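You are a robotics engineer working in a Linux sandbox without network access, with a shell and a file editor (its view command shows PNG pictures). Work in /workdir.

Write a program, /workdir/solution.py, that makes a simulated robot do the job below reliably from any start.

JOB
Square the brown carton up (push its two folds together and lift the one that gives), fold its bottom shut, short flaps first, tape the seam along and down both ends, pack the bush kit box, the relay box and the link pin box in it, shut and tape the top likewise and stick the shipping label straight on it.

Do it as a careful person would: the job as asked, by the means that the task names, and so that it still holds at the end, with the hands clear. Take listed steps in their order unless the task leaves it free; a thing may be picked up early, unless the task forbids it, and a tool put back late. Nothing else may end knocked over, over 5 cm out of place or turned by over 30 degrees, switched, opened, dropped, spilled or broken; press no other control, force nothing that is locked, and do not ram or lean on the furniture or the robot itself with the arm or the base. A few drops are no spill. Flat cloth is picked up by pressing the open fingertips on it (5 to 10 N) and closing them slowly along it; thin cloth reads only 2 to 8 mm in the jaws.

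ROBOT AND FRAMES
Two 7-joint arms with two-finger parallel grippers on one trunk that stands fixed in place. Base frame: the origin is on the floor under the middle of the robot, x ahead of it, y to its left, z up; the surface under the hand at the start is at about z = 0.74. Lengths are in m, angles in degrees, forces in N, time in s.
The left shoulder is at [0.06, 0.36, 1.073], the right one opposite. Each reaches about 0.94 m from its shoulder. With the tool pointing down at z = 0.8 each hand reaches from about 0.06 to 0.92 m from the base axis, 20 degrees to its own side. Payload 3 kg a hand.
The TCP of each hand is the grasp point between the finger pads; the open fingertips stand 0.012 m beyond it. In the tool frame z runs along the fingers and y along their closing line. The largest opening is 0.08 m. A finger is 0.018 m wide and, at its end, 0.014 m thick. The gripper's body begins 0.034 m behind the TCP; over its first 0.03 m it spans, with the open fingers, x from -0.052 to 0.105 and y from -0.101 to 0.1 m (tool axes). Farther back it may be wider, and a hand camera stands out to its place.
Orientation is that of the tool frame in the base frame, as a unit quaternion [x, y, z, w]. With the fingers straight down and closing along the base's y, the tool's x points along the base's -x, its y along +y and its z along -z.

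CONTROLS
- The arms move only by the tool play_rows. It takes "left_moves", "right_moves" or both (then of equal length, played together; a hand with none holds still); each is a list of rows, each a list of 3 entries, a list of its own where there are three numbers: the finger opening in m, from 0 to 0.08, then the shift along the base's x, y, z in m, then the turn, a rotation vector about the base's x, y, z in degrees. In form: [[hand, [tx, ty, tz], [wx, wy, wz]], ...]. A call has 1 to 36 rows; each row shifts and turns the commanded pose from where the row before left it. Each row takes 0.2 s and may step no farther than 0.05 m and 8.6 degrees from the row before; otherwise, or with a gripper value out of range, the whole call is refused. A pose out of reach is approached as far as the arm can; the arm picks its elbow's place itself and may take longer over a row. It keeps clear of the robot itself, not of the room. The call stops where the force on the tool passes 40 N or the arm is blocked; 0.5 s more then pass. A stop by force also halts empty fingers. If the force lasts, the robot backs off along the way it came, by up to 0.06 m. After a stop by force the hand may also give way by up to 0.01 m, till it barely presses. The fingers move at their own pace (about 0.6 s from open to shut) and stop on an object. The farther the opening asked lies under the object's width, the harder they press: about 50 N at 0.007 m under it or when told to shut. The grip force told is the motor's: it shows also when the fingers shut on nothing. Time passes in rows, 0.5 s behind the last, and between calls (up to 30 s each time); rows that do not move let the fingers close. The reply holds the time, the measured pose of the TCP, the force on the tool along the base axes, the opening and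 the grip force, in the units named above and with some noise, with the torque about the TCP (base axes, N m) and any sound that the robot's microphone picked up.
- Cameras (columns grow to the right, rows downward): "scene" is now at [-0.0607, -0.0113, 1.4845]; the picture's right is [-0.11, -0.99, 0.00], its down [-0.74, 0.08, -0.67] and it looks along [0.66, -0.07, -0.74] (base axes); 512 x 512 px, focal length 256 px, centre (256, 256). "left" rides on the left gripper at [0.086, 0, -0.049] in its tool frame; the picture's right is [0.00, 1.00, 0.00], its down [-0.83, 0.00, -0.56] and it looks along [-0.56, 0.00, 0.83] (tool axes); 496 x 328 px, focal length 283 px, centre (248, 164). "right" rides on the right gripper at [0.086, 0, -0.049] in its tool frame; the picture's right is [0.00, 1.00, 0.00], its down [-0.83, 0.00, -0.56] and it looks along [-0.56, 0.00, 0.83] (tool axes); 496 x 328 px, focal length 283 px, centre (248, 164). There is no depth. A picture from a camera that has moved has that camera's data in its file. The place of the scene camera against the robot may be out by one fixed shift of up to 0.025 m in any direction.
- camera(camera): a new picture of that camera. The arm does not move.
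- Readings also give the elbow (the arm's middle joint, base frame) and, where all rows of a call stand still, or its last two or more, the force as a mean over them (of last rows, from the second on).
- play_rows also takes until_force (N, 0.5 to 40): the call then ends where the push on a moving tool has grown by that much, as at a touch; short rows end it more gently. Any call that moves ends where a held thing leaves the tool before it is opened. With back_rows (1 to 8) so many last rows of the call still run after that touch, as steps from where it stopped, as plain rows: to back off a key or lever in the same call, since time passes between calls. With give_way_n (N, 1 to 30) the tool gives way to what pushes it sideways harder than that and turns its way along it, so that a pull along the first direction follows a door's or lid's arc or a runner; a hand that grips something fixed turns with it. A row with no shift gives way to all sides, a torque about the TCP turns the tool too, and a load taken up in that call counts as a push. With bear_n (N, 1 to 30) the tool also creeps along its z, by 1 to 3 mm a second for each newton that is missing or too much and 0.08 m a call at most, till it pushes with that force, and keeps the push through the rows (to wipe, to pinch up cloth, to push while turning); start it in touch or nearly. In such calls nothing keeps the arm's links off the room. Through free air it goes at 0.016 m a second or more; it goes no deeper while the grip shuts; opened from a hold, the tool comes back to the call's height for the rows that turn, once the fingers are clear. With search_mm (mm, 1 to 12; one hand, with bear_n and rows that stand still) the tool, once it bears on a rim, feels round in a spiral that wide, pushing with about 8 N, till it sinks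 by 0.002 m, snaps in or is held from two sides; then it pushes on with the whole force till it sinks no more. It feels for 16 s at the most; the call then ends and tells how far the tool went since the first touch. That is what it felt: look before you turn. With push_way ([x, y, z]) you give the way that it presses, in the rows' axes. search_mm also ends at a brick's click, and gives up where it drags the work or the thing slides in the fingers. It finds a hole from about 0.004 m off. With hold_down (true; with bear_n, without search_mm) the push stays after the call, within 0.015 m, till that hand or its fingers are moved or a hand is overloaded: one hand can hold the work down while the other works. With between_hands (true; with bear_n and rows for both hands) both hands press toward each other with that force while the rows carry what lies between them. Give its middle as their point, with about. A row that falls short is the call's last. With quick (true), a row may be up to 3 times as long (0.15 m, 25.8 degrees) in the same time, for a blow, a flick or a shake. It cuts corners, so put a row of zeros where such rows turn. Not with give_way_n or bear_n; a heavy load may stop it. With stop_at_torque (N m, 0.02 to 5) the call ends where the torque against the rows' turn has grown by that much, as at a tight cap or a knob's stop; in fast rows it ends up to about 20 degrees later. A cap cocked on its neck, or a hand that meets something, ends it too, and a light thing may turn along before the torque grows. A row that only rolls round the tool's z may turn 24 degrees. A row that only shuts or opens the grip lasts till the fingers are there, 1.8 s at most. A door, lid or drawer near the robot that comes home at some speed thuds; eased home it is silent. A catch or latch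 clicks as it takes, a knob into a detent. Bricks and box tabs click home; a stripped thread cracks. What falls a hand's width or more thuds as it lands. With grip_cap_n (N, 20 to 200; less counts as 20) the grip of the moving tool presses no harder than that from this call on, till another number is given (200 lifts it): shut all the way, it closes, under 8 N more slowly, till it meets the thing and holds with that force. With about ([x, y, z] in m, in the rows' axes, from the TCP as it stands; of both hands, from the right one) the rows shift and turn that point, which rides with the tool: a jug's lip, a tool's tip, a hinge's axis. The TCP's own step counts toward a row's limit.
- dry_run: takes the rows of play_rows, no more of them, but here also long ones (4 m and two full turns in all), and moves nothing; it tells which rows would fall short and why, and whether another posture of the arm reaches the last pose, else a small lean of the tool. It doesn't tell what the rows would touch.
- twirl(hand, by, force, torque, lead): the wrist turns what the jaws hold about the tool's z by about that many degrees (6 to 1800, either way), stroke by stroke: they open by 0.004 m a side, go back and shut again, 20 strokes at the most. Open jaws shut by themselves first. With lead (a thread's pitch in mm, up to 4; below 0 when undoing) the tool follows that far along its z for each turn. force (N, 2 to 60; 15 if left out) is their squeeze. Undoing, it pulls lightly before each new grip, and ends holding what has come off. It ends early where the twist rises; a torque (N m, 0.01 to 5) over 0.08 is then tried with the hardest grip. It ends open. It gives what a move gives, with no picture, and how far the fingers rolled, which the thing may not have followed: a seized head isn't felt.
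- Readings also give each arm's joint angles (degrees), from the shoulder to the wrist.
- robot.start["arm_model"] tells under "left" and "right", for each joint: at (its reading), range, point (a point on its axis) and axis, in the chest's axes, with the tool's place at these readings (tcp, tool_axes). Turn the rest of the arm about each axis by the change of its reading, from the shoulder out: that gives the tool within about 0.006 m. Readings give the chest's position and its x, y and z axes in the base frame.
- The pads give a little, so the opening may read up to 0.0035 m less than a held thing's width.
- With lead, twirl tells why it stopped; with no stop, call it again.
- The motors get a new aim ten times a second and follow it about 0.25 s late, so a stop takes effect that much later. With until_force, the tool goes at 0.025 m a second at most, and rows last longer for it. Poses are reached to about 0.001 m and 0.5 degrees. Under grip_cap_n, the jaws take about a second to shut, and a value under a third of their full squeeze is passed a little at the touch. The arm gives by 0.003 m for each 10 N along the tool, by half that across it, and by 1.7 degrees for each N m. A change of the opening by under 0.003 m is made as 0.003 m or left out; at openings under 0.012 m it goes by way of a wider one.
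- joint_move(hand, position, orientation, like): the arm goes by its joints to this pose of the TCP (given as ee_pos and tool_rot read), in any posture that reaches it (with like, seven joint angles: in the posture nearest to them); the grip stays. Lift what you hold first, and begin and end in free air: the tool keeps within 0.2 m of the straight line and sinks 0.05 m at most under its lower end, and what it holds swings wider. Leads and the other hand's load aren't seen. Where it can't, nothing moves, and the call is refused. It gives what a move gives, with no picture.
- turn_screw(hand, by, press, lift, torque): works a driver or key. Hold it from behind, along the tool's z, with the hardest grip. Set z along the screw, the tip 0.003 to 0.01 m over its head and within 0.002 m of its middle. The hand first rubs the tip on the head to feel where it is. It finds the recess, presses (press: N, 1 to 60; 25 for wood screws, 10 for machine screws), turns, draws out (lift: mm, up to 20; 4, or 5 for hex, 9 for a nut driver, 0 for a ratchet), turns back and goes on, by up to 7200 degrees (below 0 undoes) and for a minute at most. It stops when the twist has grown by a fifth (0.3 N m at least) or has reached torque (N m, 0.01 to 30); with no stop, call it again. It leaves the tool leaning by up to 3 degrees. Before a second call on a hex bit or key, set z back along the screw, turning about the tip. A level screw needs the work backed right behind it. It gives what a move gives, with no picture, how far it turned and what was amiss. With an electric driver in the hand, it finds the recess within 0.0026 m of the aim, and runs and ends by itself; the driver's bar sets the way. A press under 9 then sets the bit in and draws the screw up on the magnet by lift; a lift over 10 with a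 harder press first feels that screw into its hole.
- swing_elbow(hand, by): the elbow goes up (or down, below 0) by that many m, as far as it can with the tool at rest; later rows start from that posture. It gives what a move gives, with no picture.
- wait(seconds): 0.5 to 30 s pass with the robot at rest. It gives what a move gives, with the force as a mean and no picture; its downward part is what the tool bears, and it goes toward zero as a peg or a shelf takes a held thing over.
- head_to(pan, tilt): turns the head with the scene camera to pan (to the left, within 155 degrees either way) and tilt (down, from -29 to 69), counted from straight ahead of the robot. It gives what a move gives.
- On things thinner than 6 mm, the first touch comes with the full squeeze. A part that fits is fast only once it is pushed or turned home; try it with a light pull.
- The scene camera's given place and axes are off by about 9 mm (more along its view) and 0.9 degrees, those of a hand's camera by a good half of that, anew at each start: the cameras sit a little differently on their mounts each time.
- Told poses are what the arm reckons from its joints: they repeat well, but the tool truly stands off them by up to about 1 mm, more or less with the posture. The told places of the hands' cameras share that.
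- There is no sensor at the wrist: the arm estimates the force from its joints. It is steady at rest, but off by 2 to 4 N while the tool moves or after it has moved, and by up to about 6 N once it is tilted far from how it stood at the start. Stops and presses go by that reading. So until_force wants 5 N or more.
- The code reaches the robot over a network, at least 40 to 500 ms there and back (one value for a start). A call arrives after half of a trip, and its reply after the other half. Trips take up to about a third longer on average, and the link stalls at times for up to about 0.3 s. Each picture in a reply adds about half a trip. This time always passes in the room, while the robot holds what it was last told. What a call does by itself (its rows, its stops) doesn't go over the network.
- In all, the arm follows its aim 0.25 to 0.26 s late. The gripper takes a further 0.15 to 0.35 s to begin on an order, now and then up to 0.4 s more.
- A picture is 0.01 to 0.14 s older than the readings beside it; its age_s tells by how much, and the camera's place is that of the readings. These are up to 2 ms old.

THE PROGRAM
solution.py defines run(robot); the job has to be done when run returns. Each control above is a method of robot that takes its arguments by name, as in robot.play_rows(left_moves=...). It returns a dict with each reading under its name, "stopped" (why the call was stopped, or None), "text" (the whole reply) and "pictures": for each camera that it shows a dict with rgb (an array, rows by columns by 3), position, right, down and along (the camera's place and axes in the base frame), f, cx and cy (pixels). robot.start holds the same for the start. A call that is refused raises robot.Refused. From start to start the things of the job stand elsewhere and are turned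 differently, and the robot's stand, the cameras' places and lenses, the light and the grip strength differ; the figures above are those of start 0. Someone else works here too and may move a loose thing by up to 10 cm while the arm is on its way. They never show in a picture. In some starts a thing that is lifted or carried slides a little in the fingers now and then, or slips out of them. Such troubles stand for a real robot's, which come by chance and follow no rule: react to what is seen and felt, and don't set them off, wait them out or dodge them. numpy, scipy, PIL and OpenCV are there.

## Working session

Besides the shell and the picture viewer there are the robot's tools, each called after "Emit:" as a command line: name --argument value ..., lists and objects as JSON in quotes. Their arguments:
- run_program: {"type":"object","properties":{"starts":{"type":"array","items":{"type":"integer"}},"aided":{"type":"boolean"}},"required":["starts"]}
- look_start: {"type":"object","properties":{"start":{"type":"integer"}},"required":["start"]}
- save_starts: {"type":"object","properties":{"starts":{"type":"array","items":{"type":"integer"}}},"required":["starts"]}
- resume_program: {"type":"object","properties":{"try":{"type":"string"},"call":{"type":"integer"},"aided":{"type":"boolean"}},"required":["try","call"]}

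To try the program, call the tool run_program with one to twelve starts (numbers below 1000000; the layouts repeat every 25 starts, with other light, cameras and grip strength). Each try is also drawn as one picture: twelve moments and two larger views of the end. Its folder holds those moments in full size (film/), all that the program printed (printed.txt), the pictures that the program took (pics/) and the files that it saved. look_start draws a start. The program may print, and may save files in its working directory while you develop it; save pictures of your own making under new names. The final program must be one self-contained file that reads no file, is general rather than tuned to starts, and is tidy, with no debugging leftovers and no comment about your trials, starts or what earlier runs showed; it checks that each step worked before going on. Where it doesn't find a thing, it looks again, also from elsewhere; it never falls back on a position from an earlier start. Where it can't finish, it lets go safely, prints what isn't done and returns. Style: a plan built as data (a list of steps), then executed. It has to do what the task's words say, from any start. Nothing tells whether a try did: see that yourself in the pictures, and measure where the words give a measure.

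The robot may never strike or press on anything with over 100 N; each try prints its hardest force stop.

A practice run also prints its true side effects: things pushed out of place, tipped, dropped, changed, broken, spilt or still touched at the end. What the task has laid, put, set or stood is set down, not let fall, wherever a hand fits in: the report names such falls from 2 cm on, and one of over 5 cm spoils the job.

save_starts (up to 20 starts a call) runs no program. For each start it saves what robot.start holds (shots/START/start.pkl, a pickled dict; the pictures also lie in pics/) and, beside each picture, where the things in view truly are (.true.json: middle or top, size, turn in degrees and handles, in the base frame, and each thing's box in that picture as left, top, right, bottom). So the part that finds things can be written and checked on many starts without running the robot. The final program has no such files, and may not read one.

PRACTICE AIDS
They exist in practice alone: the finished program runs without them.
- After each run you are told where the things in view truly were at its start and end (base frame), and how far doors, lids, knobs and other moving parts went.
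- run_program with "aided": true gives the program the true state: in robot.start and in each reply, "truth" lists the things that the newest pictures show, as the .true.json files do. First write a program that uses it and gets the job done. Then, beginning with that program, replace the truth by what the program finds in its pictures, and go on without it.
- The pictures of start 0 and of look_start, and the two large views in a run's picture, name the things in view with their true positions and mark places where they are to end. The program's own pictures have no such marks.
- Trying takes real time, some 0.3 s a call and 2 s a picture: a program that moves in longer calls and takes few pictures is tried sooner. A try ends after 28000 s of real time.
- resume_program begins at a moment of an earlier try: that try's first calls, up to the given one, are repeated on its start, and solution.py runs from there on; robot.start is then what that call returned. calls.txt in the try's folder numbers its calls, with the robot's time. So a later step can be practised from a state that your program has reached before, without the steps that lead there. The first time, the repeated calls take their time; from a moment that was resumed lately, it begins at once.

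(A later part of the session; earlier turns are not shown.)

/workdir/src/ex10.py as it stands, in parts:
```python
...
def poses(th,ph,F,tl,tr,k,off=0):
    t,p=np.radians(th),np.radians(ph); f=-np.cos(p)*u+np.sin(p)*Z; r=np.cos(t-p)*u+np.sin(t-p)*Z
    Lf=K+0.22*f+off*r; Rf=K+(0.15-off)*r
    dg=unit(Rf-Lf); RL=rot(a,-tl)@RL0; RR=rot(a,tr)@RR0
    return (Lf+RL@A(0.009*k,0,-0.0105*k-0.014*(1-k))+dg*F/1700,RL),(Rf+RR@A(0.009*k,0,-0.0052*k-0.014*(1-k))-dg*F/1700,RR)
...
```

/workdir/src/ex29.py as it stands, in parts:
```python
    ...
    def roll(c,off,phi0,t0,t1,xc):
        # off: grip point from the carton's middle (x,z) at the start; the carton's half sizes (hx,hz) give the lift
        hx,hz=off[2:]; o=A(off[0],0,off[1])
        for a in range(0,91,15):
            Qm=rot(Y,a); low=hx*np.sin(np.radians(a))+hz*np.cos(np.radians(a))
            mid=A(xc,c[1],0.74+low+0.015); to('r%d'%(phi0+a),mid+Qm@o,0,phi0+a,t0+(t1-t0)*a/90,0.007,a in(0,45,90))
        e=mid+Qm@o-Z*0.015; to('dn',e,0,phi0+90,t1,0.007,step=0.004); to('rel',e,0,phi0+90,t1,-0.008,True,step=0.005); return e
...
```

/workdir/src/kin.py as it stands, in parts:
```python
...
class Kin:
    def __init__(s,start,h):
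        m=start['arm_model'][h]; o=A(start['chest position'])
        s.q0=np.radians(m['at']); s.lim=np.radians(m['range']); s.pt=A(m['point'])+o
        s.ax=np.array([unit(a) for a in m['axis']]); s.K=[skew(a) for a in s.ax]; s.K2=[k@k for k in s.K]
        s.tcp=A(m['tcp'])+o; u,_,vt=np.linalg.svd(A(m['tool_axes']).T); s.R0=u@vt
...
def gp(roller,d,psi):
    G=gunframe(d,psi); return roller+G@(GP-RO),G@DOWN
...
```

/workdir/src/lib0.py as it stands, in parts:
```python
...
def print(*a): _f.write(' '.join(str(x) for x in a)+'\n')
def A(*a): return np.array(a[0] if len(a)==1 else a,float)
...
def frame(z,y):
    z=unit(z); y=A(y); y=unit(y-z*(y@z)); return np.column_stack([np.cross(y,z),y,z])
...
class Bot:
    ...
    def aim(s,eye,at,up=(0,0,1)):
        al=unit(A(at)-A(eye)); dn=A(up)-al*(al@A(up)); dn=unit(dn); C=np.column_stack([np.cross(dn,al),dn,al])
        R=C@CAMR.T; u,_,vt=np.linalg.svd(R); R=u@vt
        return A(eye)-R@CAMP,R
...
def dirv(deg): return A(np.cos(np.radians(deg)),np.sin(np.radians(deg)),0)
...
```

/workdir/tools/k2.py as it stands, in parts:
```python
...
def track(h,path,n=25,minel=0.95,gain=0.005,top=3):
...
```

View /workdir/view/a.png

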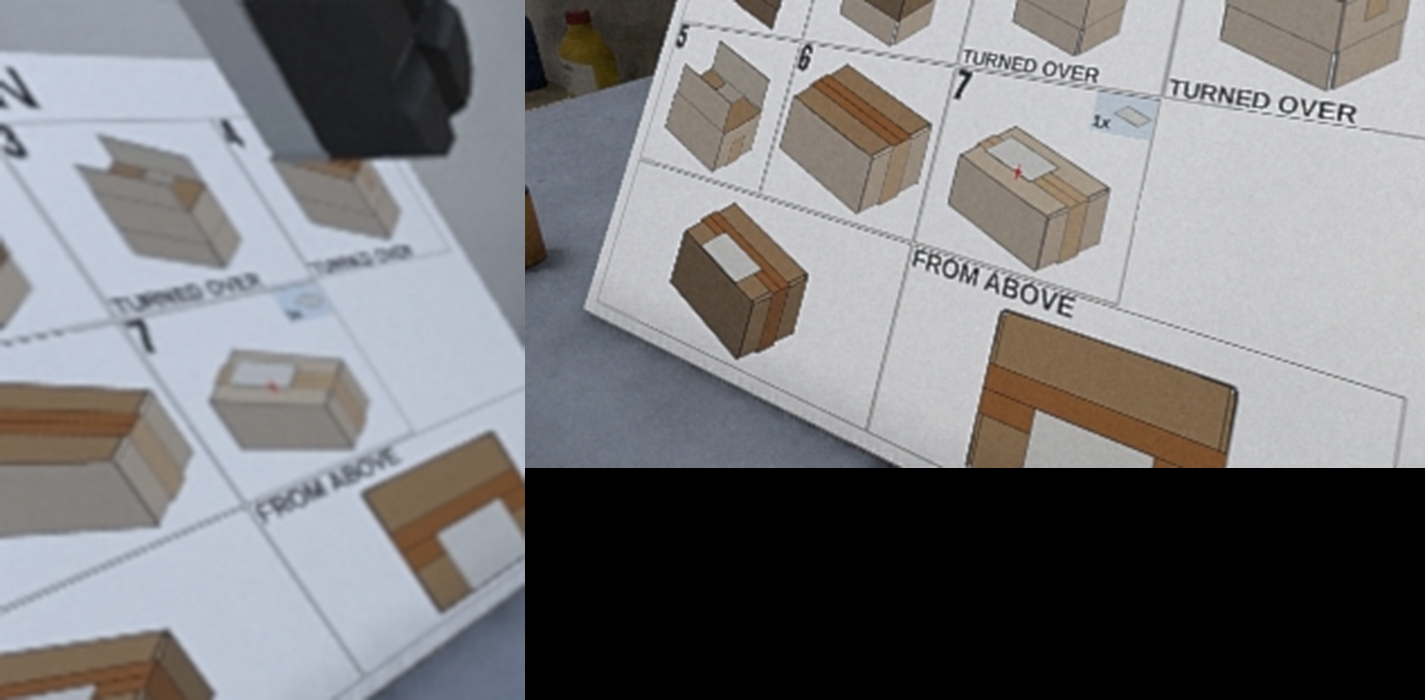

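```bash
cd /workdir; for r in 036 037 038 039; do echo "# $r"; grep -v "^    C" runs/${r}_start0/log.txt 2>/dev/null| cut -c1-110 | sed 's/, /,/g' | tail -22; done | head -70; cat > /tmp/a.py <<'E'
__name__='x'; exec(open('tools/k2.py').read())
def hand(C,u,s,a,bb,depth,tilt=15):
    v=np.cross(Z,u); e=u*s; m=v; H=C-e*0.11-m*0.0755+e*depth
    Pa=H+m*a[0]+Z*a[1]; Pb=H+m*bb[0]+Z*bb[1]; L=np.linalg.norm(Pb-Pa); y=(Pb-Pa)/L
    up=np.cross(y,e); up*=np.sign(up[2]+1e-9*(up@m)); t=np.radians(tilt)
    z=e*np.cos(t)-up*np.sin(t); x=-(up*np.cos(t)+e*np.sin(t))
    return (Pa+Pb)/2-z*0.006,np.column_stack([x,np.cross(z,x),z])
def B(g,r=0.058): g=np.radians(g); return A(r*np.sin(g)-0.011*np.cos(g),r*np.cos(g)+0.011*np.sin(g))
D=A(-0.081,0.047); u=dirv(-90)
for hz in(0.9175,0.8435):
  C=A(0.67,0.04,hz)
  for h,s in(('left',1),('right',-1)):
    a=A(0.058,0.005); p0=hand(C,u,s,A(0.058,0.055),A(0.058,0.055)+D,-0.06); path=[(A(*p0[0][:2],1.15),p0[1]),p0,hand(C,u,s,a,a+D,0.024)]+[hand(C,u,s,a,B(g),0.024) for g in(0,30,65)]
    print(hz,h,track(h,path,n=16,top=2))
  d=dirv(25); C=C+Z*0.001
  path=[gp(C+d*s+Z*hh,d,psi) for s,hh,psi in((-0.16,0.1,-15),(-0.15,-0.066,-15),(-0.12,-0.066,-15),(-0.11,0.02,-15),(-0.03,0.012,0),(0.08,0.012,35),(0.12,0.01,48),(0.121,-0.07,48))]
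  print('gun',track('left',path,n=16,top=3))
E
python /tmp/a.py
```

```text
# 036
a90 l F[-1,0,-5] r F[0,3,9]
a l F[0,2,-7] e[0,1,0] q[10,-37,10,161,121,58,38]; r F[-1,2,8] e[0,-1,5] q[1,58,39,72,22,40
pre s-0.150 h-0.055 psi-10 Fl d0.0 z-6.8 Tn0.09; Fr d-0.2 z7.5 [13,0,20,141,140,58,14]
pre s-0.135 h-0.055 psi-10 Fl d-0.4 z-6.9 Tn0.09; Fr d0.1 z7.3 [12,1,19,140,138,58,14]
in s-0.120 h-0.055 psi-10 Fl d-0.4 z-7.2 Tn0.04; Fr d-0.4 z7.8 [12,3,18,139,137,58,15]
up s-0.120 h-0.004 psi-10 Fl d-0.3 z-7.1 Tn0.01; Fr d0.1 z7.3 [12,-4,18,138,135,54,22]
c30 s-0.122 h0.006 psi-10 Fl d-0.2 z-7.1 Tn-0.03; Fr d0.1 z7.3 [12,-5,18,138,134,53,23]
c60 s-0.118 h0.010 psi-10 Fl d-1.3 z-6.8 Tn-0.01; Fr d-0.2 z7.5 [12,-5,18,137,134,53,24]
c90 s-0.113 h0.011 psi-10 Fl d-1.5 z-6.5 Tn-0.01; Fr d-0.3 z7.8 [12,-4,18,136,133,53,24]
t1 s-0.090 h0.010 psi-10 Fl d-12.0 z2.7 Tn1.55; Fr d1.9 z7.3 [11,-2,17,134,130,54,28]
t2 s-0.080 h0.010 psi-10 Fl d-12.6 z5.6 Tn1.62; Fr d1.2 z7.5 [10,-2,16,133,129,54,29]
t3 s-0.030 h0.010 psi0 Fl d-2.0 z-4.4 Tn0.00; Fr d-0.4 z-1.0 [6,7,13,122,120,56,41]
t4 s0.030 h0.010 psi15 Fl d-0.6 z-6.6 Tn-0.14; Fr d0.1 z-1.6 [3,21,10,104,110,58,64]
t5 s0.080 h0.010 psi35 Fl d-0.1 z-6.5 Tn-0.32; Fr d0.4 z-1.3 [0,40,7,78,101,61,94]
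hold l F[-1,3,-7] e[3,1,1] q[0,40,7,78,101,61,94]; r F[-2,1,8] e[0,1,5] q[-8,50,41,85,19,51
t6 s0.113 h0.010 psi48 Fl d-0.5 z-5.7 Tn-0.26; Fr d-1.5 z8.5 [0,58,5,52,95,63,116]
c30 s0.118 h0.009 psi48 Fl d-0.4 z-6.7 Tn-0.27; Fr d-0.9 z8.0 [0,60,5,49,95,63,117]
c60 s0.121 h0.005 psi48 Fl d0.2 z-5.8 Tn-0.30; Fr d-0.5 z7.6 [0,61,5,47,95,63,118]
c90 s0.122 h0.000 psi48 Fl d0.2 z-6.3 Tn-0.27; Fr d-1.1 z8.2 [0,62,5,46,95,63,118]
w15 s0.120 h-0.015 psi48 Fl d0.4 z-6.5 Tn-0.34; Fr d-1.2 z8.2 [0,62,6,48,95,63,116]
w30 s0.120 h-0.030 psi48 Fl d0.3 z-5.7 Tn-0.33; Fr d-1.1 z8.1 [0,63,6,48,95,63,115]
w50 s0.120 h-0.050 psi48 Fl d-0.7 z-5.3 Tn-0.23; Fr d-1.2 z8.4 [0,65,6,47,95,63,113]
# 037
pre s-0.135 h-0.055 psi-15 Fl d-1.7 z-6.6 Tn0.07; Fr d-1.5 z5.6 [12,1,20,142,141,58,8]
in s-0.120 h-0.055 psi-15 Fl d-5.7 z-6.1 Tn0.85; Fr d-0.2 z5.4 [12,2,20,140,139,58,10]
SOUND ['heard: rip,rip']
up s-0.120 h-0.004 psi-15 Fl d-4.4 z-8.5 Tn0.86; Fr d0.3 z5.6 [12,-4,20,140,137,54,17]
c30 s-0.122 h0.006 psi-15 Fl d-1.0 z-7.3 Tn0.09; Fr d0.3 z5.4 [12,-6,20,139,137,53,17]
c60 s-0.118 h0.010 psi-15 Fl d-1.1 z-7.4 Tn0.12; Fr d-0.2 z5.6 [12,-6,20,139,136,53,17]
SOUND ['heard: rip']
c90 s-0.113 h0.011 psi-15 Fl d-5.3 z-3.7 Tn0.80; Fr d0.3 z5.4 [12,-6,20,138,136,53,18]
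t1 s-0.090 h0.010 psi-15 Fl d-12.7 z7.7 Tn1.58; Fr d3.1 z4.3 [11,-4,19,136,133,54,21]
t2 s-0.085 h0.010 psi-15 Fl d-13.4 z12.0 Tn1.61; Fr d3.2 z4.0 [11,-3,18,136,132,54,21]
t3 s-0.030 h0.010 psi0 Fl d-0.8 z-6.4 Tn-0.06; Fr d-1.1 z-1.8 [6,7,14,122,120,56,41]
t4 s0.030 h0.010 psi15 Fl d-2.3 z-6.7 Tn0.12; Fr d-0.7 z-2.1 [2,21,10,104,110,58,64]
t5 s0.080 h0.010 psi35 Fl d-1.9 z-5.2 Tn0.19; Fr d-0.9 z-2.4 [0,40,8,78,100,61,94]
hold l F[-2,2,-6] e[3,1,2] q[0,40,8,78,100,61,94]; r F[-1,2,-1] e[1,0,-1] q[-27,77,74,84,-32
t6 s0.113 h0.010 psi48 Fl d-0.5 z-5.9 Tn-0.04; Fr d-0.8 z-1.6 [0,58,6,52,95,62,116]
c30 s0.118 h0.009 psi48 Fl d-0.2 z-5.8 Tn-0.01; Fr d-0.9 z-1.5 [0,60,6,49,94,63,118]
c60 s0.121 h0.005 psi48 Fl d-2.0 z-2.6 Tn0.63; Fr d-0.8 z-1.6 [0,61,6,47,94,63,119]
c90 s0.122 h0.000 psi48 Fl d-2.7 z0.4 Tn1.11; Fr d-0.7 z-1.6 [0,62,6,46,94,63,120]
SOUND ['heard: snap']
w15 s0.120 h-0.015 psi48 Fl d-0.3 z-3.1 Tn0.53; Fr d-1.2 z-2.3 [0,62,6,47,95,63,117]
w30 s0.120 h-0.030 psi48 Fl d-0.5 z-2.6 Tn0.29; Fr d-1.0 z-2.6 [0,64,6,47,95,63,116]
w50 s0.120 h-0.050 psi48 Fl d-0.5 z-4.7 Tn-0.16; Fr d-0.7 z-2.6 [0,66,7,46,95,63,114]
# 038
c s-0.100 h0.020 psi-15 Fl d-0.5 z-6.6 Tn0.09; Fr d0.2 z5.9 [11,-5,19,137,134,53,19]
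c s-0.099 h0.016 psi-15 Fl d0.4 z-5.7 Tn0.13; Fr d0.1 z5.9 [11,-5,19,137,134,53,19]
c s-0.099 h0.013 psi-15 Fl d0.5 z-2.2 Tn-0.08; Fr d0.6 z5.6 [11,-4,19,137,134,53,18]
SOUND ['heard: rip']
t2 s-0.085 h0.012 psi-15 Fl d-1.0 z-0.2 Tn-0.41; Fr d1.1 z5.4 [10,-3,18,136,132,54,18]
SOUND ['heard: rip,rip,rip']
t3 s-0.030 h0.012 psi0 Fl d-1.2 z2.7 Tn-0.19; Fr d-1.4 z-2.8 [6,7,14,122,120,56,41]
SOUND ['heard: rip,rip,rip']
t4 s0.030 h0.012 psi15 Fl d-1.3 z3.9 Tn0.23; Fr d-1.8 z-2.0 [2,20,10,104,110,58,64]
SOUND ['heard: rip,rip,rip']
t5 s0.080 h0.012 psi35 Fl d-1.2 z-1.3 Tn0.33; Fr d-2.4 z-2.3 [0,40,8,78,100,61,94]
hold l F[-1,3,-2] e[3,1,2] q[0,40,8,78,100,61,94]; r F[-6,0,13] e[0,-1,4] q[-26,76,74,83,-31
SOUND ['heard: rip']
t6 s0.110 h0.012 psi48 Fl d1.0 z-3.0 Tn0.06; Fr d-5.4 z13.9 [0,58,6,52,95,63,116]
c s0.117 h0.009 psi48 Fl d-0.5 z-6.3 Tn-0.26; Fr d-5.8 z13.6 [0,60,6,49,94,63,117]
c s0.121 h0.003 psi48 Fl d1.2 z-3.4 Tn-0.34; Fr d-5.8 z13.5 [0,61,6,47,94,63,118]
SOUND ['heard: rip']
c s0.121 h-0.005 psi48 Fl d4.1 z-5.8 Tn-0.77; Fr d-5.8 z13.5 [0,62,6,46,94,63,117]
w15 s0.121 h-0.015 psi48 Fl d3.4 z-5.6 Tn-0.84; Fr d-5.6 z13.4 [0,63,6,46,94,63,116]
w30 s0.121 h-0.030 psi48 Fl d1.4 z-6.1 Tn-0.70; Fr d-5.8 z13.5 [0,65,6,45,94,63,115]
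SOUND ['heard: rip']
w50 s0.121 h-0.050 psi48 Fl d3.0 z-6.0 Tn-0.88; Fr d-5.9 z13.5 [0,66,7,45,95,63,114]
# 039
0.9175 left [(58, [2, 10, -9, 111, 73, 96, -93], [5, 41, -3, 98, 79, 96, -68], 1.26), (58, [-3, 10, -4, 111, 72, 95, -92], [1, 41, 1, 98, 77, 94, -68], 1.26)]
0.9175 right [(56, [27, 11, -27, 112, 80, 91, -91], [23, 43, -17, 96, 92, 97, -67], 1.25), (56, [25, 10, -24, 112, 79, 91, -91], [22, 43, -15, 96, 91, 97, -67], 1.25)]
gun [(10, [9, -21, 33, 138, 142, 43, 27], [-5, 58, 17, 63, 94, 58, 103], 1.17), (9, [-10, -28, 49, 140, 143, 49, 36], [-15, 62, 36, 63, 78, 50, 104], 1.16), (9, [21, -18, 21, 138, 142, 40, 23], [1, 57, 6, 63, 102, 62, 104], 1.18)]
0.8435 left [(49, [8, 10, -15, 111, 74, 97, -93], [8, 50, -8, 94, 82, 97, -73], 1.21), (49, [-2, 10, -5, 111, 72, 95, -92], [2, 50, 1, 94, 77, 93, -73], 1.21)]
0.8435 right [(48, [5, 10, -2, 112, 77, 88, -91], [8, 51, 3, 92, 82, 88, -71], 1.21), (48, [-2, 10, 5, 112, 76, 87, -91], [3, 51, 8, 92, 79, 85, -71], 1.21)]
gun [(12, [-64, 31, 110, 138, 152, 31, -20], [-17, 73, 42, 59, 71, 48, 101], 1.11), (12, [51, -11, -8, 142, 148, 45, 8], [15, 66, -19, 60, 122, 73, 103], 1.13), (12, [42, -11, 1, 142, 148, 46, 9], [11, 65, -12, 59, 117, 70, 102], 1.13)]
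```

```bash
mkdir -p /workdir/main; cd /workdir; cat > main/a_base.py <<'E'
"""Squares up a flat carton, tapes its bottom, packs three boxes, tapes its top and labels it.

The job is the list PLAN near the end. Before it come the geometry, the arms, the vision and the
steps themselves. Lengths are in m, angles in degrees, forces in N, all in the base frame.
"""
from collections import namedtuple

import cv2
import numpy as np
from scipy.spatial.transform import Rotation


class Trouble(Exception):
    """A move or a check did not come out as it should."""


def require(condition, complaint):
    if not condition:
        raise Trouble(complaint)


# ---------------------------------------------------------------------------------------------
# Geometry
# ---------------------------------------------------------------------------------------------

TABLE = 0.74
HANDS = ("left", "right")
SIDE = {"left": 1, "right": -1}
AHEAD, LEFT, UP = np.eye(3)

# A goal for one hand; an entry that is None stays as it is.
Pose = namedtuple("Pose", "p R grip", defaults=(None, None, None))


def vec(*values):
    return np.array(values, float)


def sin(degrees):
    return np.sin(np.radians(degrees))


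def cos(degrees):
    return np.cos(np.radians(degrees))


def unit(vector):
    return vector / np.linalg.norm(vector)


def way(degrees):
    """The level unit vector with this heading."""
    return vec(cos(degrees), sin(degrees), 0)


def wrap(angle, period=360.0, near=0.0):
    """The angle that equals this one, up to whole periods, and lies closest to `near`."""
    return near + (angle - near + period / 2) % period - period / 2


def turn(axis, degrees):
    return Rotation.from_rotvec(unit(axis) * degrees, degrees=True).as_matrix()


def axes(x, z):
    return np.column_stack([x, np.cross(z, x), z])


def tool(heading, tilt=0.0, camera=-1):
    """Fingers that point down, swung toward `heading` by `tilt` and closing across it.

    The hand camera is ahead of the fingers (1) or behind them (-1).
    """
    ahead = way(heading)
    return axes(camera * (ahead * cos(tilt) + UP * sin(tilt)), ahead * sin(tilt) - UP * cos(tilt))


def raised(pose, by):
    return pose._replace(p=pose.p + UP * by)


def block(xs, ys, zs):
    """All combinations of the given coordinates, as rows."""
    return np.array(np.meshgrid(xs, ys, zs), float).reshape(3, -1).T


# ---------------------------------------------------------------------------------------------
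# The hands' shape, and their distance from the things on the table
# ---------------------------------------------------------------------------------------------

FINGER_TIP = 0.012
FINGER_HALF_WIDTH = 0.009
FINGER_THICKNESS = 0.014
WIDE_OPEN = 0.08
CAMERA_AT = vec(0.086, 0, -0.049)
CAMERA_LEAN = 34.2

# An upright block that stands on the table: middle, heading, half sizes and height of its top.
Obstacle = namedtuple("Obstacle", "x y yaw half_x half_y top")


def fingertips_at(point, R, grip=None, normal=None):
    """The pose that puts the fingertips on a point; on a slanted surface their leading edge."""
    edge = 0.0 if normal is None else np.clip(6 * normal @ R[:, 0], -1, 1)
    return Pose(point - R[:, 2] * FINGER_TIP + R[:, 0] * FINGER_HALF_WIDTH * edge, R, grip)


def hand_points(pose):
    """Points spread over the fingers, the gripper's body, its camera and the wrist."""
    inner = pose.grip / 2
    outer = inner + FINGER_THICKNESS
    parts = [
        block((-0.009, 0.009), (-outer, -inner, inner, outer), (FINGER_TIP, -0.012)),
        block((-0.012, 0.012), (-outer - 0.014, outer + 0.014), (-0.03,)),
        block((-0.028, 0, 0.028), np.linspace(-0.104, 0.104, 11), (-0.036, -0.075, -0.112)),
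        block((-0.055,), (-0.04, 0, 0.04), (-0.04, -0.075, -0.112)),
        block((0.05, 0.07, 0.09, 0.11), (-0.024, 0, 0.024), (-0.04, -0.085)),
        np.array([way(angle) * 0.05 - UP * back
                  for angle in range(0, 360, 30) for back in (0.12, 0.16, 0.2, 0.24)]),
    ]
    return pose.p + np.vstack(parts) @ pose.R.T


def gap(points, obstacles):
    """The least distance between the points and the obstacles, below 0 where one is inside."""
    least = 1.0
    for item in obstacles:
        offset = points - vec(item.x, item.y, item.top)
        beyond = np.column_stack([abs(offset @ way(item.yaw)) - item.half_x,
                                  abs(offset @ way(item.yaw + 90)) - item.half_y, offset[:, 2]])
        distance = np.linalg.norm(np.maximum(beyond, 0), axis=1) + np.minimum(beyond.max(1), 0)
        least = min(least, distance.min())
    return least


def clearance(poses, obstacles):
    return gap(np.vstack([hand_points(pose) for pose in poses]), obstacles)


# ---------------------------------------------------------------------------------------------
# The arms
# ---------------------------------------------------------------------------------------------

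REST_POSTURE = (10, 5, 4, 115, 0, 60, 15)


def rest_pose(hand):
    return Pose(vec(0.52, 0.45 * SIDE[hand], 1.12), tool(0))


class Chain:
    """The kinematics of one arm, for choosing postures and judging reach."""

    def __init__(self, start, hand):
        model, chest = start["arm_model"][hand], np.array(start["chest position"])
        self.at = np.radians(model["at"])
        self.low, self.high = np.radians(model["range"]).T
        self.points = np.array(model["point"]) + chest
        self.axes = np.array([unit(np.array(axis, float)) for axis in model["axis"]])
        self.crosses = [np.cross(np.eye(3), axis) for axis in self.axes]
        self.tcp = np.array(model["tcp"]) + chest
        self.tool = Rotation.from_matrix(np.array(model["tool_axes"]).T).as_matrix()

    def forward(self, q):
        """The tool's pose at these joint angles (radians), and the Jacobian there."""
        R, shift, points, directions = np.eye(3), np.zeros(3), [], []
        for point, axis, cross, angle in zip(self.points, self.axes, self.crosses, q - self.at):
            points.append(R @ point + shift)
            directions.append(R @ axis)
            step = np.eye(3) + np.sin(angle) * cross + (1 - np.cos(angle)) * cross @ cross
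            shift = shift + R @ (point - step @ point)
            R = R @ step
        p, directions = R @ self.tcp + shift, np.array(directions)
        jacobian = np.vstack([np.cross(directions, p - np.array(points)).T, 0.3 * directions.T])
        return Pose(p, R @ self.tool), jacobian

    def solve(self, goal, like):
        """Joint angles near `like` for the goal, and the degrees left to the nearest joint stop.

        The margin is negative where the goal is out of reach.
        """
        q = np.radians(like)
        for _ in range(40):
            pose, jacobian = self.forward(q)
            twist = Rotation.from_matrix(goal.R @ pose.R.T).as_rotvec()
            error = np.r_[goal.p - pose.p, 0.3 * twist]
            if np.linalg.norm(error) < 5e-4:
                return np.degrees(q), np.degrees(np.minimum(q - self.low, self.high - q).min())
            change = jacobian.T @ np.linalg.solve(jacobian @ jacobian.T + 1e-4 * np.eye(6), error)
            q = np.clip(q + change * min(1, 0.3 / abs(change).max()), self.low, self.high)
        return np.degrees(q), -1.0


class Arms:
    """Moves both arms through goals given as absolute poses."""

    def __init__(self, robot):
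        self.robot = robot
        self.reading = dict(robot.start)
        self.chain = {hand: Chain(robot.start, hand) for hand in HANDS}
        self.aim = {hand: self.measured(hand, WIDE_OPEN) for hand in HANDS}
        self.ceiling = TABLE + 0.3

    def call(self, control, **arguments):
        reply = getattr(self.robot, control)(**arguments)
        self.reading.update(reply)
        return reply

    def measured(self, hand, grip=None):
        return Pose(np.array(self.reading[hand + "_ee_pos"], float),
                    Rotation.from_quat(self.reading[hand + "_tool_rot"]).as_matrix(), grip)

    def force(self, hand):
        return np.array(self.reading[hand + "_wrist_force"], float)

    def opening(self, hand):
        return self.reading[hand + "_grip_width"]

    def take_up(self, hands):
        """After a stop, the commanded poses are the measured ones."""
        for hand in hands:
            self.aim[hand] = self.measured(hand, self.aim[hand].grip)

    def rows(self, paths, step, spin, least, ramp):
        """Rows that lead through the goals, with both hands reaching theirs at the same time."""
        rows = {hand: [] for hand in paths}
        for goals in zip(*paths.values()):
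            legs, count = [], least
            for hand, goal in zip(paths, goals):
                start = self.aim[hand]
                goal = Pose(*(old if new is None else new for old, new in zip(start, goal)))
                shift = goal.p - start.p
                twist = Rotation.from_matrix(goal.R @ start.R.T).as_rotvec(degrees=True)
                count = max(count, np.linalg.norm(shift) / step, np.linalg.norm(twist) / spin)
                legs.append((hand, start.grip if ramp else goal.grip, goal.grip, shift, twist))
                self.aim[hand] = goal
            count = int(np.ceil(count))
            for hand, first, last, shift, twist in legs:
                rows[hand] += [[float(grip), (shift / count).tolist(), (twist / count).tolist()]
                               for grip in np.linspace(first, last, count + 1)[1:]]
        return rows

    def move(self, paths, step=0.04, spin=8.0, least=1, ramp=False, **options):
        """Lead each hand through its list of poses. True where `until_force` felt a touch."""
        rows = self.rows(paths, step, spin, least, ramp)
        for first in range(0, len(rows[next(iter(rows))]), 36):
            batch = {hand + "_moves": moves[first:first + 36] for hand, moves in rows.items()}
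            reply = self.call("play_rows", **batch, **options)
            stopped = reply["stopped"]
            if stopped:
                self.take_up(HANDS if "limit" in stopped else paths)
                require("as was asked" in stopped, stopped)
                return True
            for hand in paths:
                if any(key.startswith(hand) and "out of reach" in key for key in reply):
                    short = np.linalg.norm(self.aim[hand].p - self.measured(hand).p)
                    self.take_up([hand] if short < 0.012 else paths)
                    require(short < 0.012, f"the {hand} arm does not reach")
        return False

    def go(self, hand, *poses, **options):
        return self.move({hand: poses}, **options)

    def both(self, poses_of, **options):
        """Move both hands at once, through the poses that `poses_of(hand)` lists."""
        return self.move({hand: poses_of(hand) for hand in HANDS}, **options)

    def grasp(self, hand, force):
        """Shut the fingers and give the width that they stopped at."""
        self.go(hand, Pose(grip=0.0), grip_cap_n=force)
        return self.opening(hand)

    def overhead(self, pose):
        """The pose, raised as far as needed for the whole hand to pass over everything."""
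        lowest = hand_points(pose._replace(grip=WIDE_OPEN))[:, 2].min()
        return raised(pose, max(0.0, self.ceiling - lowest))

    def rise(self, *hands):
        paths = {hand: [self.overhead(self.aim[hand])] for hand in hands}
        if any(path[0].p[2] > self.aim[hand].p[2] + 0.003 for hand, path in paths.items()):
            self.move(paths)

    def posture(self, hand, pose, like=None):
        """Joint angles for a pose and their margin; by default the rest posture, rolled to suit."""
        if like is None:
            outward = np.degrees(np.arctan2(SIDE[hand] * pose.p[1] - 0.36, pose.p[0] - 0.06))
            camera = np.degrees(np.arctan2(SIDE[hand] * pose.R[1, 0], pose.R[0, 0]))
            like = REST_POSTURE[:6] + (wrap(camera - outward - 165, near=-45),)
        return self.chain[hand].solve(pose, like)

    def swing(self, hand, pose, angles, splits=2):
        """Go by the joints; a way that is refused is tried in two halves."""
        try:
            reply = self.call("joint_move", hand=hand, position=pose.p.tolist(),
                              orientation=Rotation.from_matrix(pose.R).as_quat().tolist(),
                              like=[float(angle) for angle in angles])
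        except self.robot.Refused as refusal:
            require(splits > 0, f"the {hand} arm finds no way: {refusal}")
            between = (np.array(self.reading[hand + "_joint angles"]) + angles) / 2
            half = self.overhead(self.chain[hand].forward(np.radians(between))[0])
            self.swing(hand, half, self.chain[hand].solve(half, between)[0], splits - 1)
            self.swing(hand, pose, angles, splits - 1)
            return
        self.aim[hand] = pose._replace(grip=self.aim[hand].grip)
        if reply["stopped"]:
            self.take_up([hand])
            raise Trouble(reply["stopped"])

    def travel(self, hand, pose, like=None):
        """Rise, then go by the joints to a place overhead of the pose, in the posture given."""
        self.rise(hand)
        goal = self.overhead(pose)
        self.swing(hand, goal, self.posture(hand, goal, like)[0])

    def rest(self, *hands):
        away = [hand for hand in hands
                if np.linalg.norm(self.aim[hand].p - rest_pose(hand).p) > 0.01]
        if away:
            self.rise(*away)
        for hand in away:
            self.travel(hand, rest_pose(hand))
E
cat > main/b_vision.py <<'E'


# ---------------------------------------------------------------------------------------------
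# The things of the job, as convex parts whose outline can be matched with a picture
# ---------------------------------------------------------------------------------------------

# Shares of red, green and blue, with the light balanced so that the table is grey.
GREY = np.full(3, 1 / 3)
COLOURS = {"grey": GREY, "brown": vec(0.41, 0.335, 0.255), "orange": vec(0.5, 0.32, 0.18),
           "red": vec(0.58, 0.22, 0.2), "yellow": vec(0.47, 0.39, 0.14),
           "green": vec(0.26, 0.42, 0.32), "blue": vec(0.23, 0.3, 0.47)}

CARD = 0.0035
HALF_LENGTH, HALF_WIDTH = 0.11375, 0.0785
FLAP = 0.075
FLAT_SIZE = (0.377, 0.252, 0.01)
LABEL_SIZE = (0.114, 0.076, 0.0005)
FEEDER_HEIGHT = 0.075
BOX_SIZES = {"relay box": (0.05, 0.044, 0.036), "bush kit box": (0.09, 0.052, 0.036),
             "link pin box": (0.085, 0.036, 0.03)}

# Where a rigid thing is: the middle of its foot, its heading and how far its nose dips.
Place = namedtuple("Place", "x y yaw z dip", defaults=(TABLE, 0.0))

# The squared-up carton: its middle, the heading of its seam, the height of the long flaps'
# hinges, its shear, and how far each upper flap is folded in from upright.
Carton = namedtuple("Carton", "x y yaw z skew left right short", defaults=(0.0, 0.0, 0.0, 0.0))

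# parts(place) lists convex parts; the thing looks the same after a turn by `period`.
Thing = namedtuple("Thing", "colour parts period foot height distance")


def middle(place, height=0.0):
    return vec(place.x, place.y, place.z + height)


def orientation(place):
    return turn(UP, place.yaw) @ turn(LEFT, place.dip)


def rigid(*parts):
    return lambda place: [middle(place) + part @ orientation(place).T for part in parts]


def cuboid(size):
    return block((-size[0] / 2, size[0] / 2), (-size[1] / 2, size[1] / 2), (0, size[2]))


def carton_parts(carton):
    along = way(carton.yaw)
    across = way(carton.yaw + 90 - carton.skew)
    hinges = [middle(carton) + along * HALF_LENGTH * a + across * HALF_WIDTH * b
              for a in (-1, 1) for b in (-1, 1)]
    parts = [np.array(hinges + [corner - UP * (carton.z - TABLE) for corner in hinges])]
    for outward, reach, span, drop, angle in (
            (across, HALF_WIDTH, along * (HALF_LENGTH - CARD), 0.0, carton.left),
            (-across, HALF_WIDTH, along * (HALF_LENGTH - CARD), 0.0, carton.right),
            (along, HALF_LENGTH, across * (HALF_WIDTH - CARD), CARD, carton.short),
            (-along, HALF_LENGTH, across * (HALF_WIDTH - CARD), CARD, carton.short)):
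        hinge = middle(carton, -drop) + outward * (reach - CARD / 2)
        length = (UP * cos(angle) - outward * sin(angle)) * FLAP
        face = (UP * sin(angle) + outward * cos(angle)) * CARD / 2
        parts.append(hinge + block((-1, 1), (0, 1), (-1, 1)) @ np.array([span, length, face]))
    return parts


GUN_HANDLE = block((-0.1535, -0.0335), (-0.0285, -0.0085), (0.014, 0.05))
GUN_HUB = np.array([vec(0.03, 0.008, 0.054) + way(angle) * 0.036 for angle in range(0, 360, 15)])

THINGS = {
    "flat carton": Thing("brown", rigid(cuboid(FLAT_SIZE)), 180, TABLE, 0.01, 0.46),
    "tape gun": Thing("red", rigid(GUN_HANDLE, GUN_HUB), 360, TABLE, 0.045, 0.3),
    "label": Thing("white", rigid(cuboid(LABEL_SIZE)), 180, TABLE + FEEDER_HEIGHT, 0.0, 0.22),
    "carton": Thing("brown", carton_parts, 180, None, -0.04, 0.46),
    **{name: Thing(colour, rigid(cuboid(BOX_SIZES[name])), 180, TABLE, 0.02, 0.22)
       for name, colour in (("relay box", "yellow"), ("bush kit box", "blue"),
                            ("link pin box", "green"))},
}


# ---------------------------------------------------------------------------------------------
# Vision
# ---------------------------------------------------------------------------------------------

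class Camera:
    """What is learnt about one camera: how it really sits, and how it sees the table's grey."""

    def __init__(self, name):
        self.name = name
        self.mount = np.zeros(6)
        self.doubt = np.repeat((0.018, 0.014) if name == "scene" else (0.005, 0.008), 3)
        self.table = None


class View:
    """One picture, with the geometry that ties it to the base frame."""

    def __init__(self, camera, picture, opening=None):
        self.camera = camera
        self.position = np.array(picture["position"], float)
        self.axes = np.column_stack([picture[key] for key in ("right", "down", "along")])
        self.focal = picture["f"]
        self.centre = vec(picture["cx"], picture["cy"]) - 0.5
        rgb = cv2.GaussianBlur(np.asarray(picture["rgb"], np.float32), (0, 0), 0.7)
        self.size = rgb.shape[:2]
        self.free = np.ones(self.size, bool) if opening is None else ~self.fingers(opening)
        if camera.table is None:
            camera.table = self.table_colour(rgb)
        self.rgb = rgb / camera.table
        self.chroma = (self.rgb + 0.04) / (self.rgb.sum(2, keepdims=True) + 0.12)

    def fingers(self, opening):
        """The pixels that the camera's own hand may cover."""
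        lean = turn(LEFT, -CAMERA_LEAN) @ axes(LEFT, UP)
        covered = np.zeros(self.size, np.uint8)
        for side in (-1, 1):
            finger = np.vstack([
                block((-0.014, 0.014), (opening / 2 - 0.005, opening / 2 + 0.02), (0.017,)),
                block((-0.017, 0.017), (opening / 2 - 0.005, opening / 2 + 0.04), (-0.034,))])
            local = (finger * vec(1, side, 1) - CAMERA_AT) @ lean
            pixels = self.centre + self.focal * local[:, :2] / local[:, 2:]
            cv2.fillConvexPoly(covered, cv2.convexHull(pixels.round().astype(np.int32)), 1)
        return cv2.dilate(covered, np.ones((15, 15), np.uint8)) > 0

    def table_colour(self, rgb):
        spots = block(np.arange(0.6, 0.93, 0.01), np.arange(-0.5, 0.5, 0.01), (TABLE,))
        samples = self.sample(rgb, spots)[self.shows(self.project(spots))]
        total = samples.sum(1)
        plain = samples[(np.ptp(samples, axis=1) < 0.11 * total) & (total > 150) & (total < 560)]
        require(len(plain) > 50, f"the {self.camera.name} camera does not show the table")
        return np.median(plain, axis=0)

    def project(self, points, mount=None):
        mount = self.camera.mount if mount is None else mount
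        local = (points - self.position) @ self.axes - mount[:3]
        local = local + np.cross(local, mount[3:])
        return self.centre + self.focal * local[:, :2] / np.maximum(local[:, 2:], 0.02)

    def ground(self, pixel, height):
        """The point at this height that a pixel shows."""
        mount = self.camera.mount
        local = np.r_[(pixel - self.centre) / self.focal, 1]
        ray = self.axes @ (local - np.cross(local, mount[3:]))
        origin = self.position + self.axes @ mount[:3]
        return origin + ray * (height - origin[2]) / min(ray[2], -0.05)

    def shows(self, pixels, border=3):
        """Which pixels lie in the picture and clear of the fingers."""
        columns, rows = pixels.round().astype(int).T
        inside = ((columns >= border) & (columns < self.size[1] - border)
                  & (rows >= border) & (rows < self.size[0] - border))
        return inside & self.free[rows * inside, columns * inside]

    def sample(self, image, points):
        return interpolate(image, self.project(points)[:, None])[:, 0]

    def mask(self, *colours):
        """The pixels that are closer to one of these colours than to any other."""
        if colours == ("white",):
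            return (self.rgb.min(2) > 1.35) & self.free
        distances = [np.linalg.norm(self.chroma - value, axis=2) for value in COLOURS.values()]
        wanted = [list(COLOURS).index(colour) for colour in colours]
        return np.isin(np.argmin(distances, axis=0), wanted) & self.free

    def likeness(self, colour):
        """A smooth picture that is about 1 on this colour and about 0 round it."""
        if colour == "white":
            return np.float32(self.rgb[..., 2] / 1.6)
        if colour == "red":
            return np.float32(np.clip((self.chroma[..., 0] - self.chroma[..., 1]) / 0.33, 0, 1.2))
        line = COLOURS[colour] - GREY
        along = (self.chroma - GREY) @ line / (line @ line)
        aside = np.linalg.norm(self.chroma - GREY - along[..., None] * line, axis=2)
        penalty = np.maximum(aside / np.linalg.norm(line) - 0.45, 0)
        return np.float32(np.clip(np.clip(along, 0, 1.2) - 2 * penalty, 0, None))

    def cover(self, parts):
        """The pixels that the parts would cover."""
        covered = np.zeros(self.size, np.uint8)
        for part in parts:
            corners = np.clip(self.project(part) * 16, -1e5, 1e5).round().astype(np.int32)
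            cv2.fillConvexPoly(covered, cv2.convexHull(corners), 1, shift=4)
        return covered > 0

    def outline(self, parts):
        """Visible points of the parts' joint outline: weights on their corners, and normals."""
        pixels = self.project(np.vstack(parts))
        weights, normals, first = [], [], 0
        for part in parts:
            own = pixels[first:first + len(part)]
            hull = first + cv2.convexHull(np.float32(own), returnPoints=False)[:, 0]
            for a, b in zip(hull, np.roll(hull, -1)):
                edge = pixels[b] - pixels[a]
                length = np.linalg.norm(edge)
                count = int(min(length / 3 + 0.5, 120))
                for share in (np.arange(count) + 0.5) / max(count, 1):
                    weights.append(np.zeros(len(pixels)))
                    weights[-1][[a, b]] = 1 - share, share
                    normals.append(vec(edge[1], -edge[0]) / length)
            first += len(part)
        weights, normals = np.reshape(weights, (-1, len(pixels))), np.reshape(normals, (-1, 2))
        points = weights @ pixels
        keep = self.shows(points, 5)
        columns, rows = ((points + 2.5 * normals) * keep[:, None]).round().astype(int).T
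        keep &= ~self.cover(parts)[rows, columns]
        return weights[keep], normals[keep]


def interpolate(image, pixels):
    return cv2.remap(np.float32(image), np.float32(pixels[..., 0]), np.float32(pixels[..., 1]),
                     cv2.INTER_LINEAR, borderMode=cv2.BORDER_REPLICATE)


def edge_offsets(likeness, points, normals, reach):
    """How far out along each normal the colour ends, and whether it clearly does."""
    steps = np.arange(-reach - 2, reach + 2.01, 0.5)
    lines = points[:, None] + normals[:, None] * steps[:, None]
    beside = normals[:, None, ::-1] * (1, -1)
    profile = sum(interpolate(likeness, lines + beside * shift) for shift in (-1, 0, 1)) / 3
    drop = profile[:, :-8] - profile[:, 8:]
    slope = np.maximum(profile[:, 3:-5] - profile[:, 5:-3], 0)
    steps = steps[4:-4]
    best = np.argmax(drop * np.exp(-0.5 * (steps / reach) ** 2), axis=1)
    near = slope ** 2 * (abs(steps - steps[best, None]) <= 2)
    return near @ steps / (near.sum(1) + 1e-9), drop[np.arange(len(best)), best] > 0.25


def fit(views, thing, guess, doubt, calibrate=False, reaches=(18, 12, 8, 5, 4, 3, 3)):
    """Move the thing's model until its outline lies on the colour edges in all the views.

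    `doubt` gives the spread of each free entry of the guess. With `calibrate` the cameras'
    mounts are fitted too. Gives the result and the share of the outline that was matched.
    """
    cameras = list(dict.fromkeys(view.camera for view in views)) if calibrate else []
    spread = np.concatenate([list(doubt.values())] + [camera.doubt for camera in cameras])
    prior = np.concatenate([[getattr(guess, key) for key in doubt], np.zeros(6 * len(cameras))])
    values = np.concatenate([prior[:len(doubt)]] + [camera.mount for camera in cameras])
    likenesses = [view.likeness(thing.colour) for view in views]

    def unpack(values):
        mounts = dict(zip(cameras, values[len(doubt):].reshape(-1, 6)))
        return guess._replace(**dict(zip(doubt, values))), mounts

    def corners(values):
        place, mounts = unpack(values)
        points = np.vstack(thing.parts(place))
        return [view.project(points, mounts.get(view.camera)) for view in views]

    share = 0.0
    for reach in reaches:
        parts, now = thing.parts(unpack(values)[0]), corners(values)
        nudged = [corners(values + 0.01 * nudge) for nudge in np.diag(spread)]
        slopes, misses, total = [], [], 0
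        for index, view in enumerate(views):
            weights, normals = view.outline(parts)
            if len(weights):
                offsets, clear = edge_offsets(likenesses[index], weights @ now[index], normals,
                                              reach)
                moves = [(weights @ (other[index] - now[index]) * normals).sum(1) * 100
                         for other in nudged]
                slopes.append(np.transpose(moves)[clear])
                misses.append(offsets[clear])
                total += len(weights)
        if total < 20:
            return guess, 0.0
        slopes, misses, change = np.vstack(slopes), np.concatenate(misses), np.zeros(len(values))
        for scale in (reach, reach / 2, reach / 4):
            trust = 0.2 / (1 + ((misses - slopes @ change) / scale) ** 2)
            change = np.linalg.solve(slopes.T * trust @ slopes + np.eye(len(values)),
                                     slopes.T * trust @ misses + (prior - values) / spread)
        values = values + change * spread
        share = np.sum(abs(misses - slopes @ change) < 1.5) / total
        for camera, mount in unpack(values)[1].items():
            camera.mount = mount
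    return unpack(values)[0], share


def centroid(mask):
    moments = cv2.moments(np.uint8(mask), True)
    return vec(moments["m10"], moments["m01"]) / max(moments["m00"], 1)


def blobs(mask, join):
    """The largest patches of a mask; pieces less than `join` pixels apart count as one."""
    mask = cv2.morphologyEx(np.uint8(mask), cv2.MORPH_OPEN, np.ones((2, 2), np.uint8), anchor=(0, 0))
    size = 2 * int(join / 2) + 1
    labels = cv2.connectedComponents(cv2.dilate(mask, np.ones((size, size), np.uint8)))[1] * mask
    areas = np.bincount(labels.ravel())[1:]
    return [labels == index + 1 for index in np.argsort(-areas)[:6] if areas[index] >= 15]


def filled(blob):
    """A patch with its print and other gaps filled in."""
    hull = cv2.convexHull(cv2.findNonZero(np.uint8(blob)))
    return cv2.fillConvexPoly(np.zeros(blob.shape, np.uint8), hull, 1) > 0


def sketch(view, thing, guess, allowed):
    """Roughly where the thing is, from the patch of its colour that its shape covers best.

    Only places that `allowed(x, y)` accepts count. Gives None where no patch fits.
    """
    height = guess.z + thing.height
    scale = view.focal / np.linalg.norm(view.ground(view.centre, height) - view.position)
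    whole = len(thing.parts(guess)) != 2
    colours = ("brown", "orange") if thing is THINGS["carton"] else (thing.colour,)
    best, best_overlap = None, 0.5
    for blob in blobs(view.mask(*colours), scale * (0.008 if whole else 0.06)):
        blob = filled(blob) & view.free if whole else blob
        spot = view.ground(centroid(blob), height)
        if not allowed(*spot[:2]):
            continue
        for yaw in np.arange(0, thing.period, 10.0):
            place = guess._replace(x=spot[0], y=spot[1], yaw=yaw)
            for _ in range(3):
                cover = view.cover(thing.parts(place)) & view.free
                shift = spot - view.ground(centroid(cover), height)
                place = place._replace(x=place.x + shift[0], y=place.y + shift[1])
            overlap = np.sum(cover & blob) / np.sum(cover | blob)
            if overlap > best_overlap:
                best, best_overlap = place, overlap
    return best


def table_edges(view):
    """The table's near edge (x) and its left and right edges (y), from the head camera."""
    xs, ys = np.arange(0.4, 1.1, 0.005), np.arange(-0.9, 0.9, 0.005)
    spots = block(xs, ys, (TABLE,))
    shade = view.sample(view.rgb.mean(2), spots).reshape(len(ys), len(xs))
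    tint = view.sample(np.linalg.norm(view.chroma - GREY, axis=2), spots).reshape(shade.shape)
    step = np.median((shade[:, 4:] - shade[:, :-4])[abs(ys) < 0.5], axis=0)
    near = xs[2 + np.argmax(step * (xs[2:-2] < 0.66))]
    unlike = np.maximum(abs(np.log(shade + 0.01)) / 0.35, tint / 0.03) > 1
    off_table = unlike[:, (xs > near + 0.02) & (xs < near + 0.5)].mean(1)
    edges = []
    for side in (1, -1):
        outward, flags = ys[::side] * side, off_table[::side]
        jump = [flags[i:i + 8].mean() - flags[i - 12:i].mean() if 0.45 < y < 0.85 else -1
                for i, y in enumerate(outward)]
        edges.append(side * outward[np.argmax(jump)])
    return near, edges[0], edges[1]


def board_foot(view):
    """How far ahead the nearest part of the leaflet's board meets the table."""
    xs, ys = np.arange(0.82, 1.2, 0.005), np.arange(-0.5, 0.55, 0.005)
    white = view.sample(view.rgb.min(2), block(xs, ys, (TABLE,))).reshape(len(ys), len(xs)) > 1.4
    patches = [patch for patch in blobs(white, 1) if patch.any(1).sum() > 45]
    return xs[np.argmax(patches[0].sum(0) > 2)] if patches else xs[-1]
E
cat > tools/t_scene.py <<'E'
import pickle,json,sys,time,numpy as np
exec(open('main/a_base.py').read()+open('main/b_vision.py').read())
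NM={'flat carton':'brown carton inside','tape gun':'red tape gun','label':'shipping label'}
out=[]
for s in range(25):
    st=pickle.load(open(f'shots/{s}/start.pkl','rb')); d=json.load(open(f'shots/{s}/pics/000_scene.true.json')); T={t['name']:t for t in (d['things'] if isinstance(d,dict) else d)}
    v=View(Camera('scene'),st['pictures']['scene']); e=table_edges(v); bf=board_foot(v); o=[]; im=np.ascontiguousarray(st['pictures']['scene']['rgb']); t0=time.time()
    im=cv2.resize(im,None,fx=2,fy=2)
    for n,th in THINGS.items():
        if n=='carton': continue
        p=sketch(v,th,Place(0,0,0,th.foot),lambda x,y:0.45<x<1.1 and e[2]<y<e[1]); t=T.get(NM.get(n,n))
        if p is None: o.append(n[:4]+(' -' if t is None else ' MISS')); continue
        p,q=fit([v],th,p,dict(x=.02,y=.02,yaw=15),reaches=(4,3,2))
        for part in th.parts(p): cv2.polylines(im,[cv2.convexHull((v.project(part)*2+.5).round().astype('i4'))],True,(255,0,255))
        c=t and t.get('centre',t.get('top')); o.append('%s %s %.1f'%(n[:4],'?' if t is None else '%3d %3d %3d'%((p.x-c[0])*1e3,(p.y-c[1])*1e3,wrap(p.yaw-t['yaw']-(90 if n=='label' else 0),th.period)),q))
    cv2.polylines(im,[(v.project(np.array([[1.1,e[1],TABLE],[e[0],e[1],TABLE],[e[0],e[2],TABLE],[1.1,e[2],TABLE]]))*2).round().astype('i4')],False,(0,255,0))
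    cv2.polylines(im,[(v.project(np.array([[bf,-.4,TABLE],[bf,.4,TABLE]]))*2).round().astype('i4')],False,(0,255,255))
    c=(v.project(np.array([[0.78,0,TABLE]]))[0]*2).astype(int); out.append(cv2.resize(im[c[1]-120:c[1]+130,c[0]-350:c[0]+350],(400,143),interpolation=cv2.INTER_AREA))
    print(s,np.round(e,2),round(bf,2),' | '.join(o),'%.1fs'%(time.time()-t0))
out+=[out[0]*0]*3; cv2.imwrite('view/a.png',np.vstack([np.hstack(out[i*4:i*4+4]) for i in range(7)])[...,::-1])
E
python tools/t_scene.py
```

```text
Traceback (most recent call last):
  File "/workdir/tools/t_scene.py", line 7, in <module>
    v=View(Camera('scene'),st['pictures']['scene']); e=table_edges(v); bf=board_foot(v); o=[]; im=np.ascontiguousarray(st['pictures']['scene']['rgb']); t0=time.time()
                                                       ~~~~~~~~~~~^^^
  File "<string>", line 650, in table_edges
  File "<string>", line 476, in sample
  File "<string>", line 531, in interpolate
cv2.error: OpenCV(4.12.0) /io/opencv/modules/imgproc/src/imgwarp.cpp:1713: error: (-215:Assertion failed) dst.cols < SHRT_MAX && dst.rows < SHRT_MAX && src.cols < SHRT_MAX && src.rows < SHRT_MAX in function 'remap'
```

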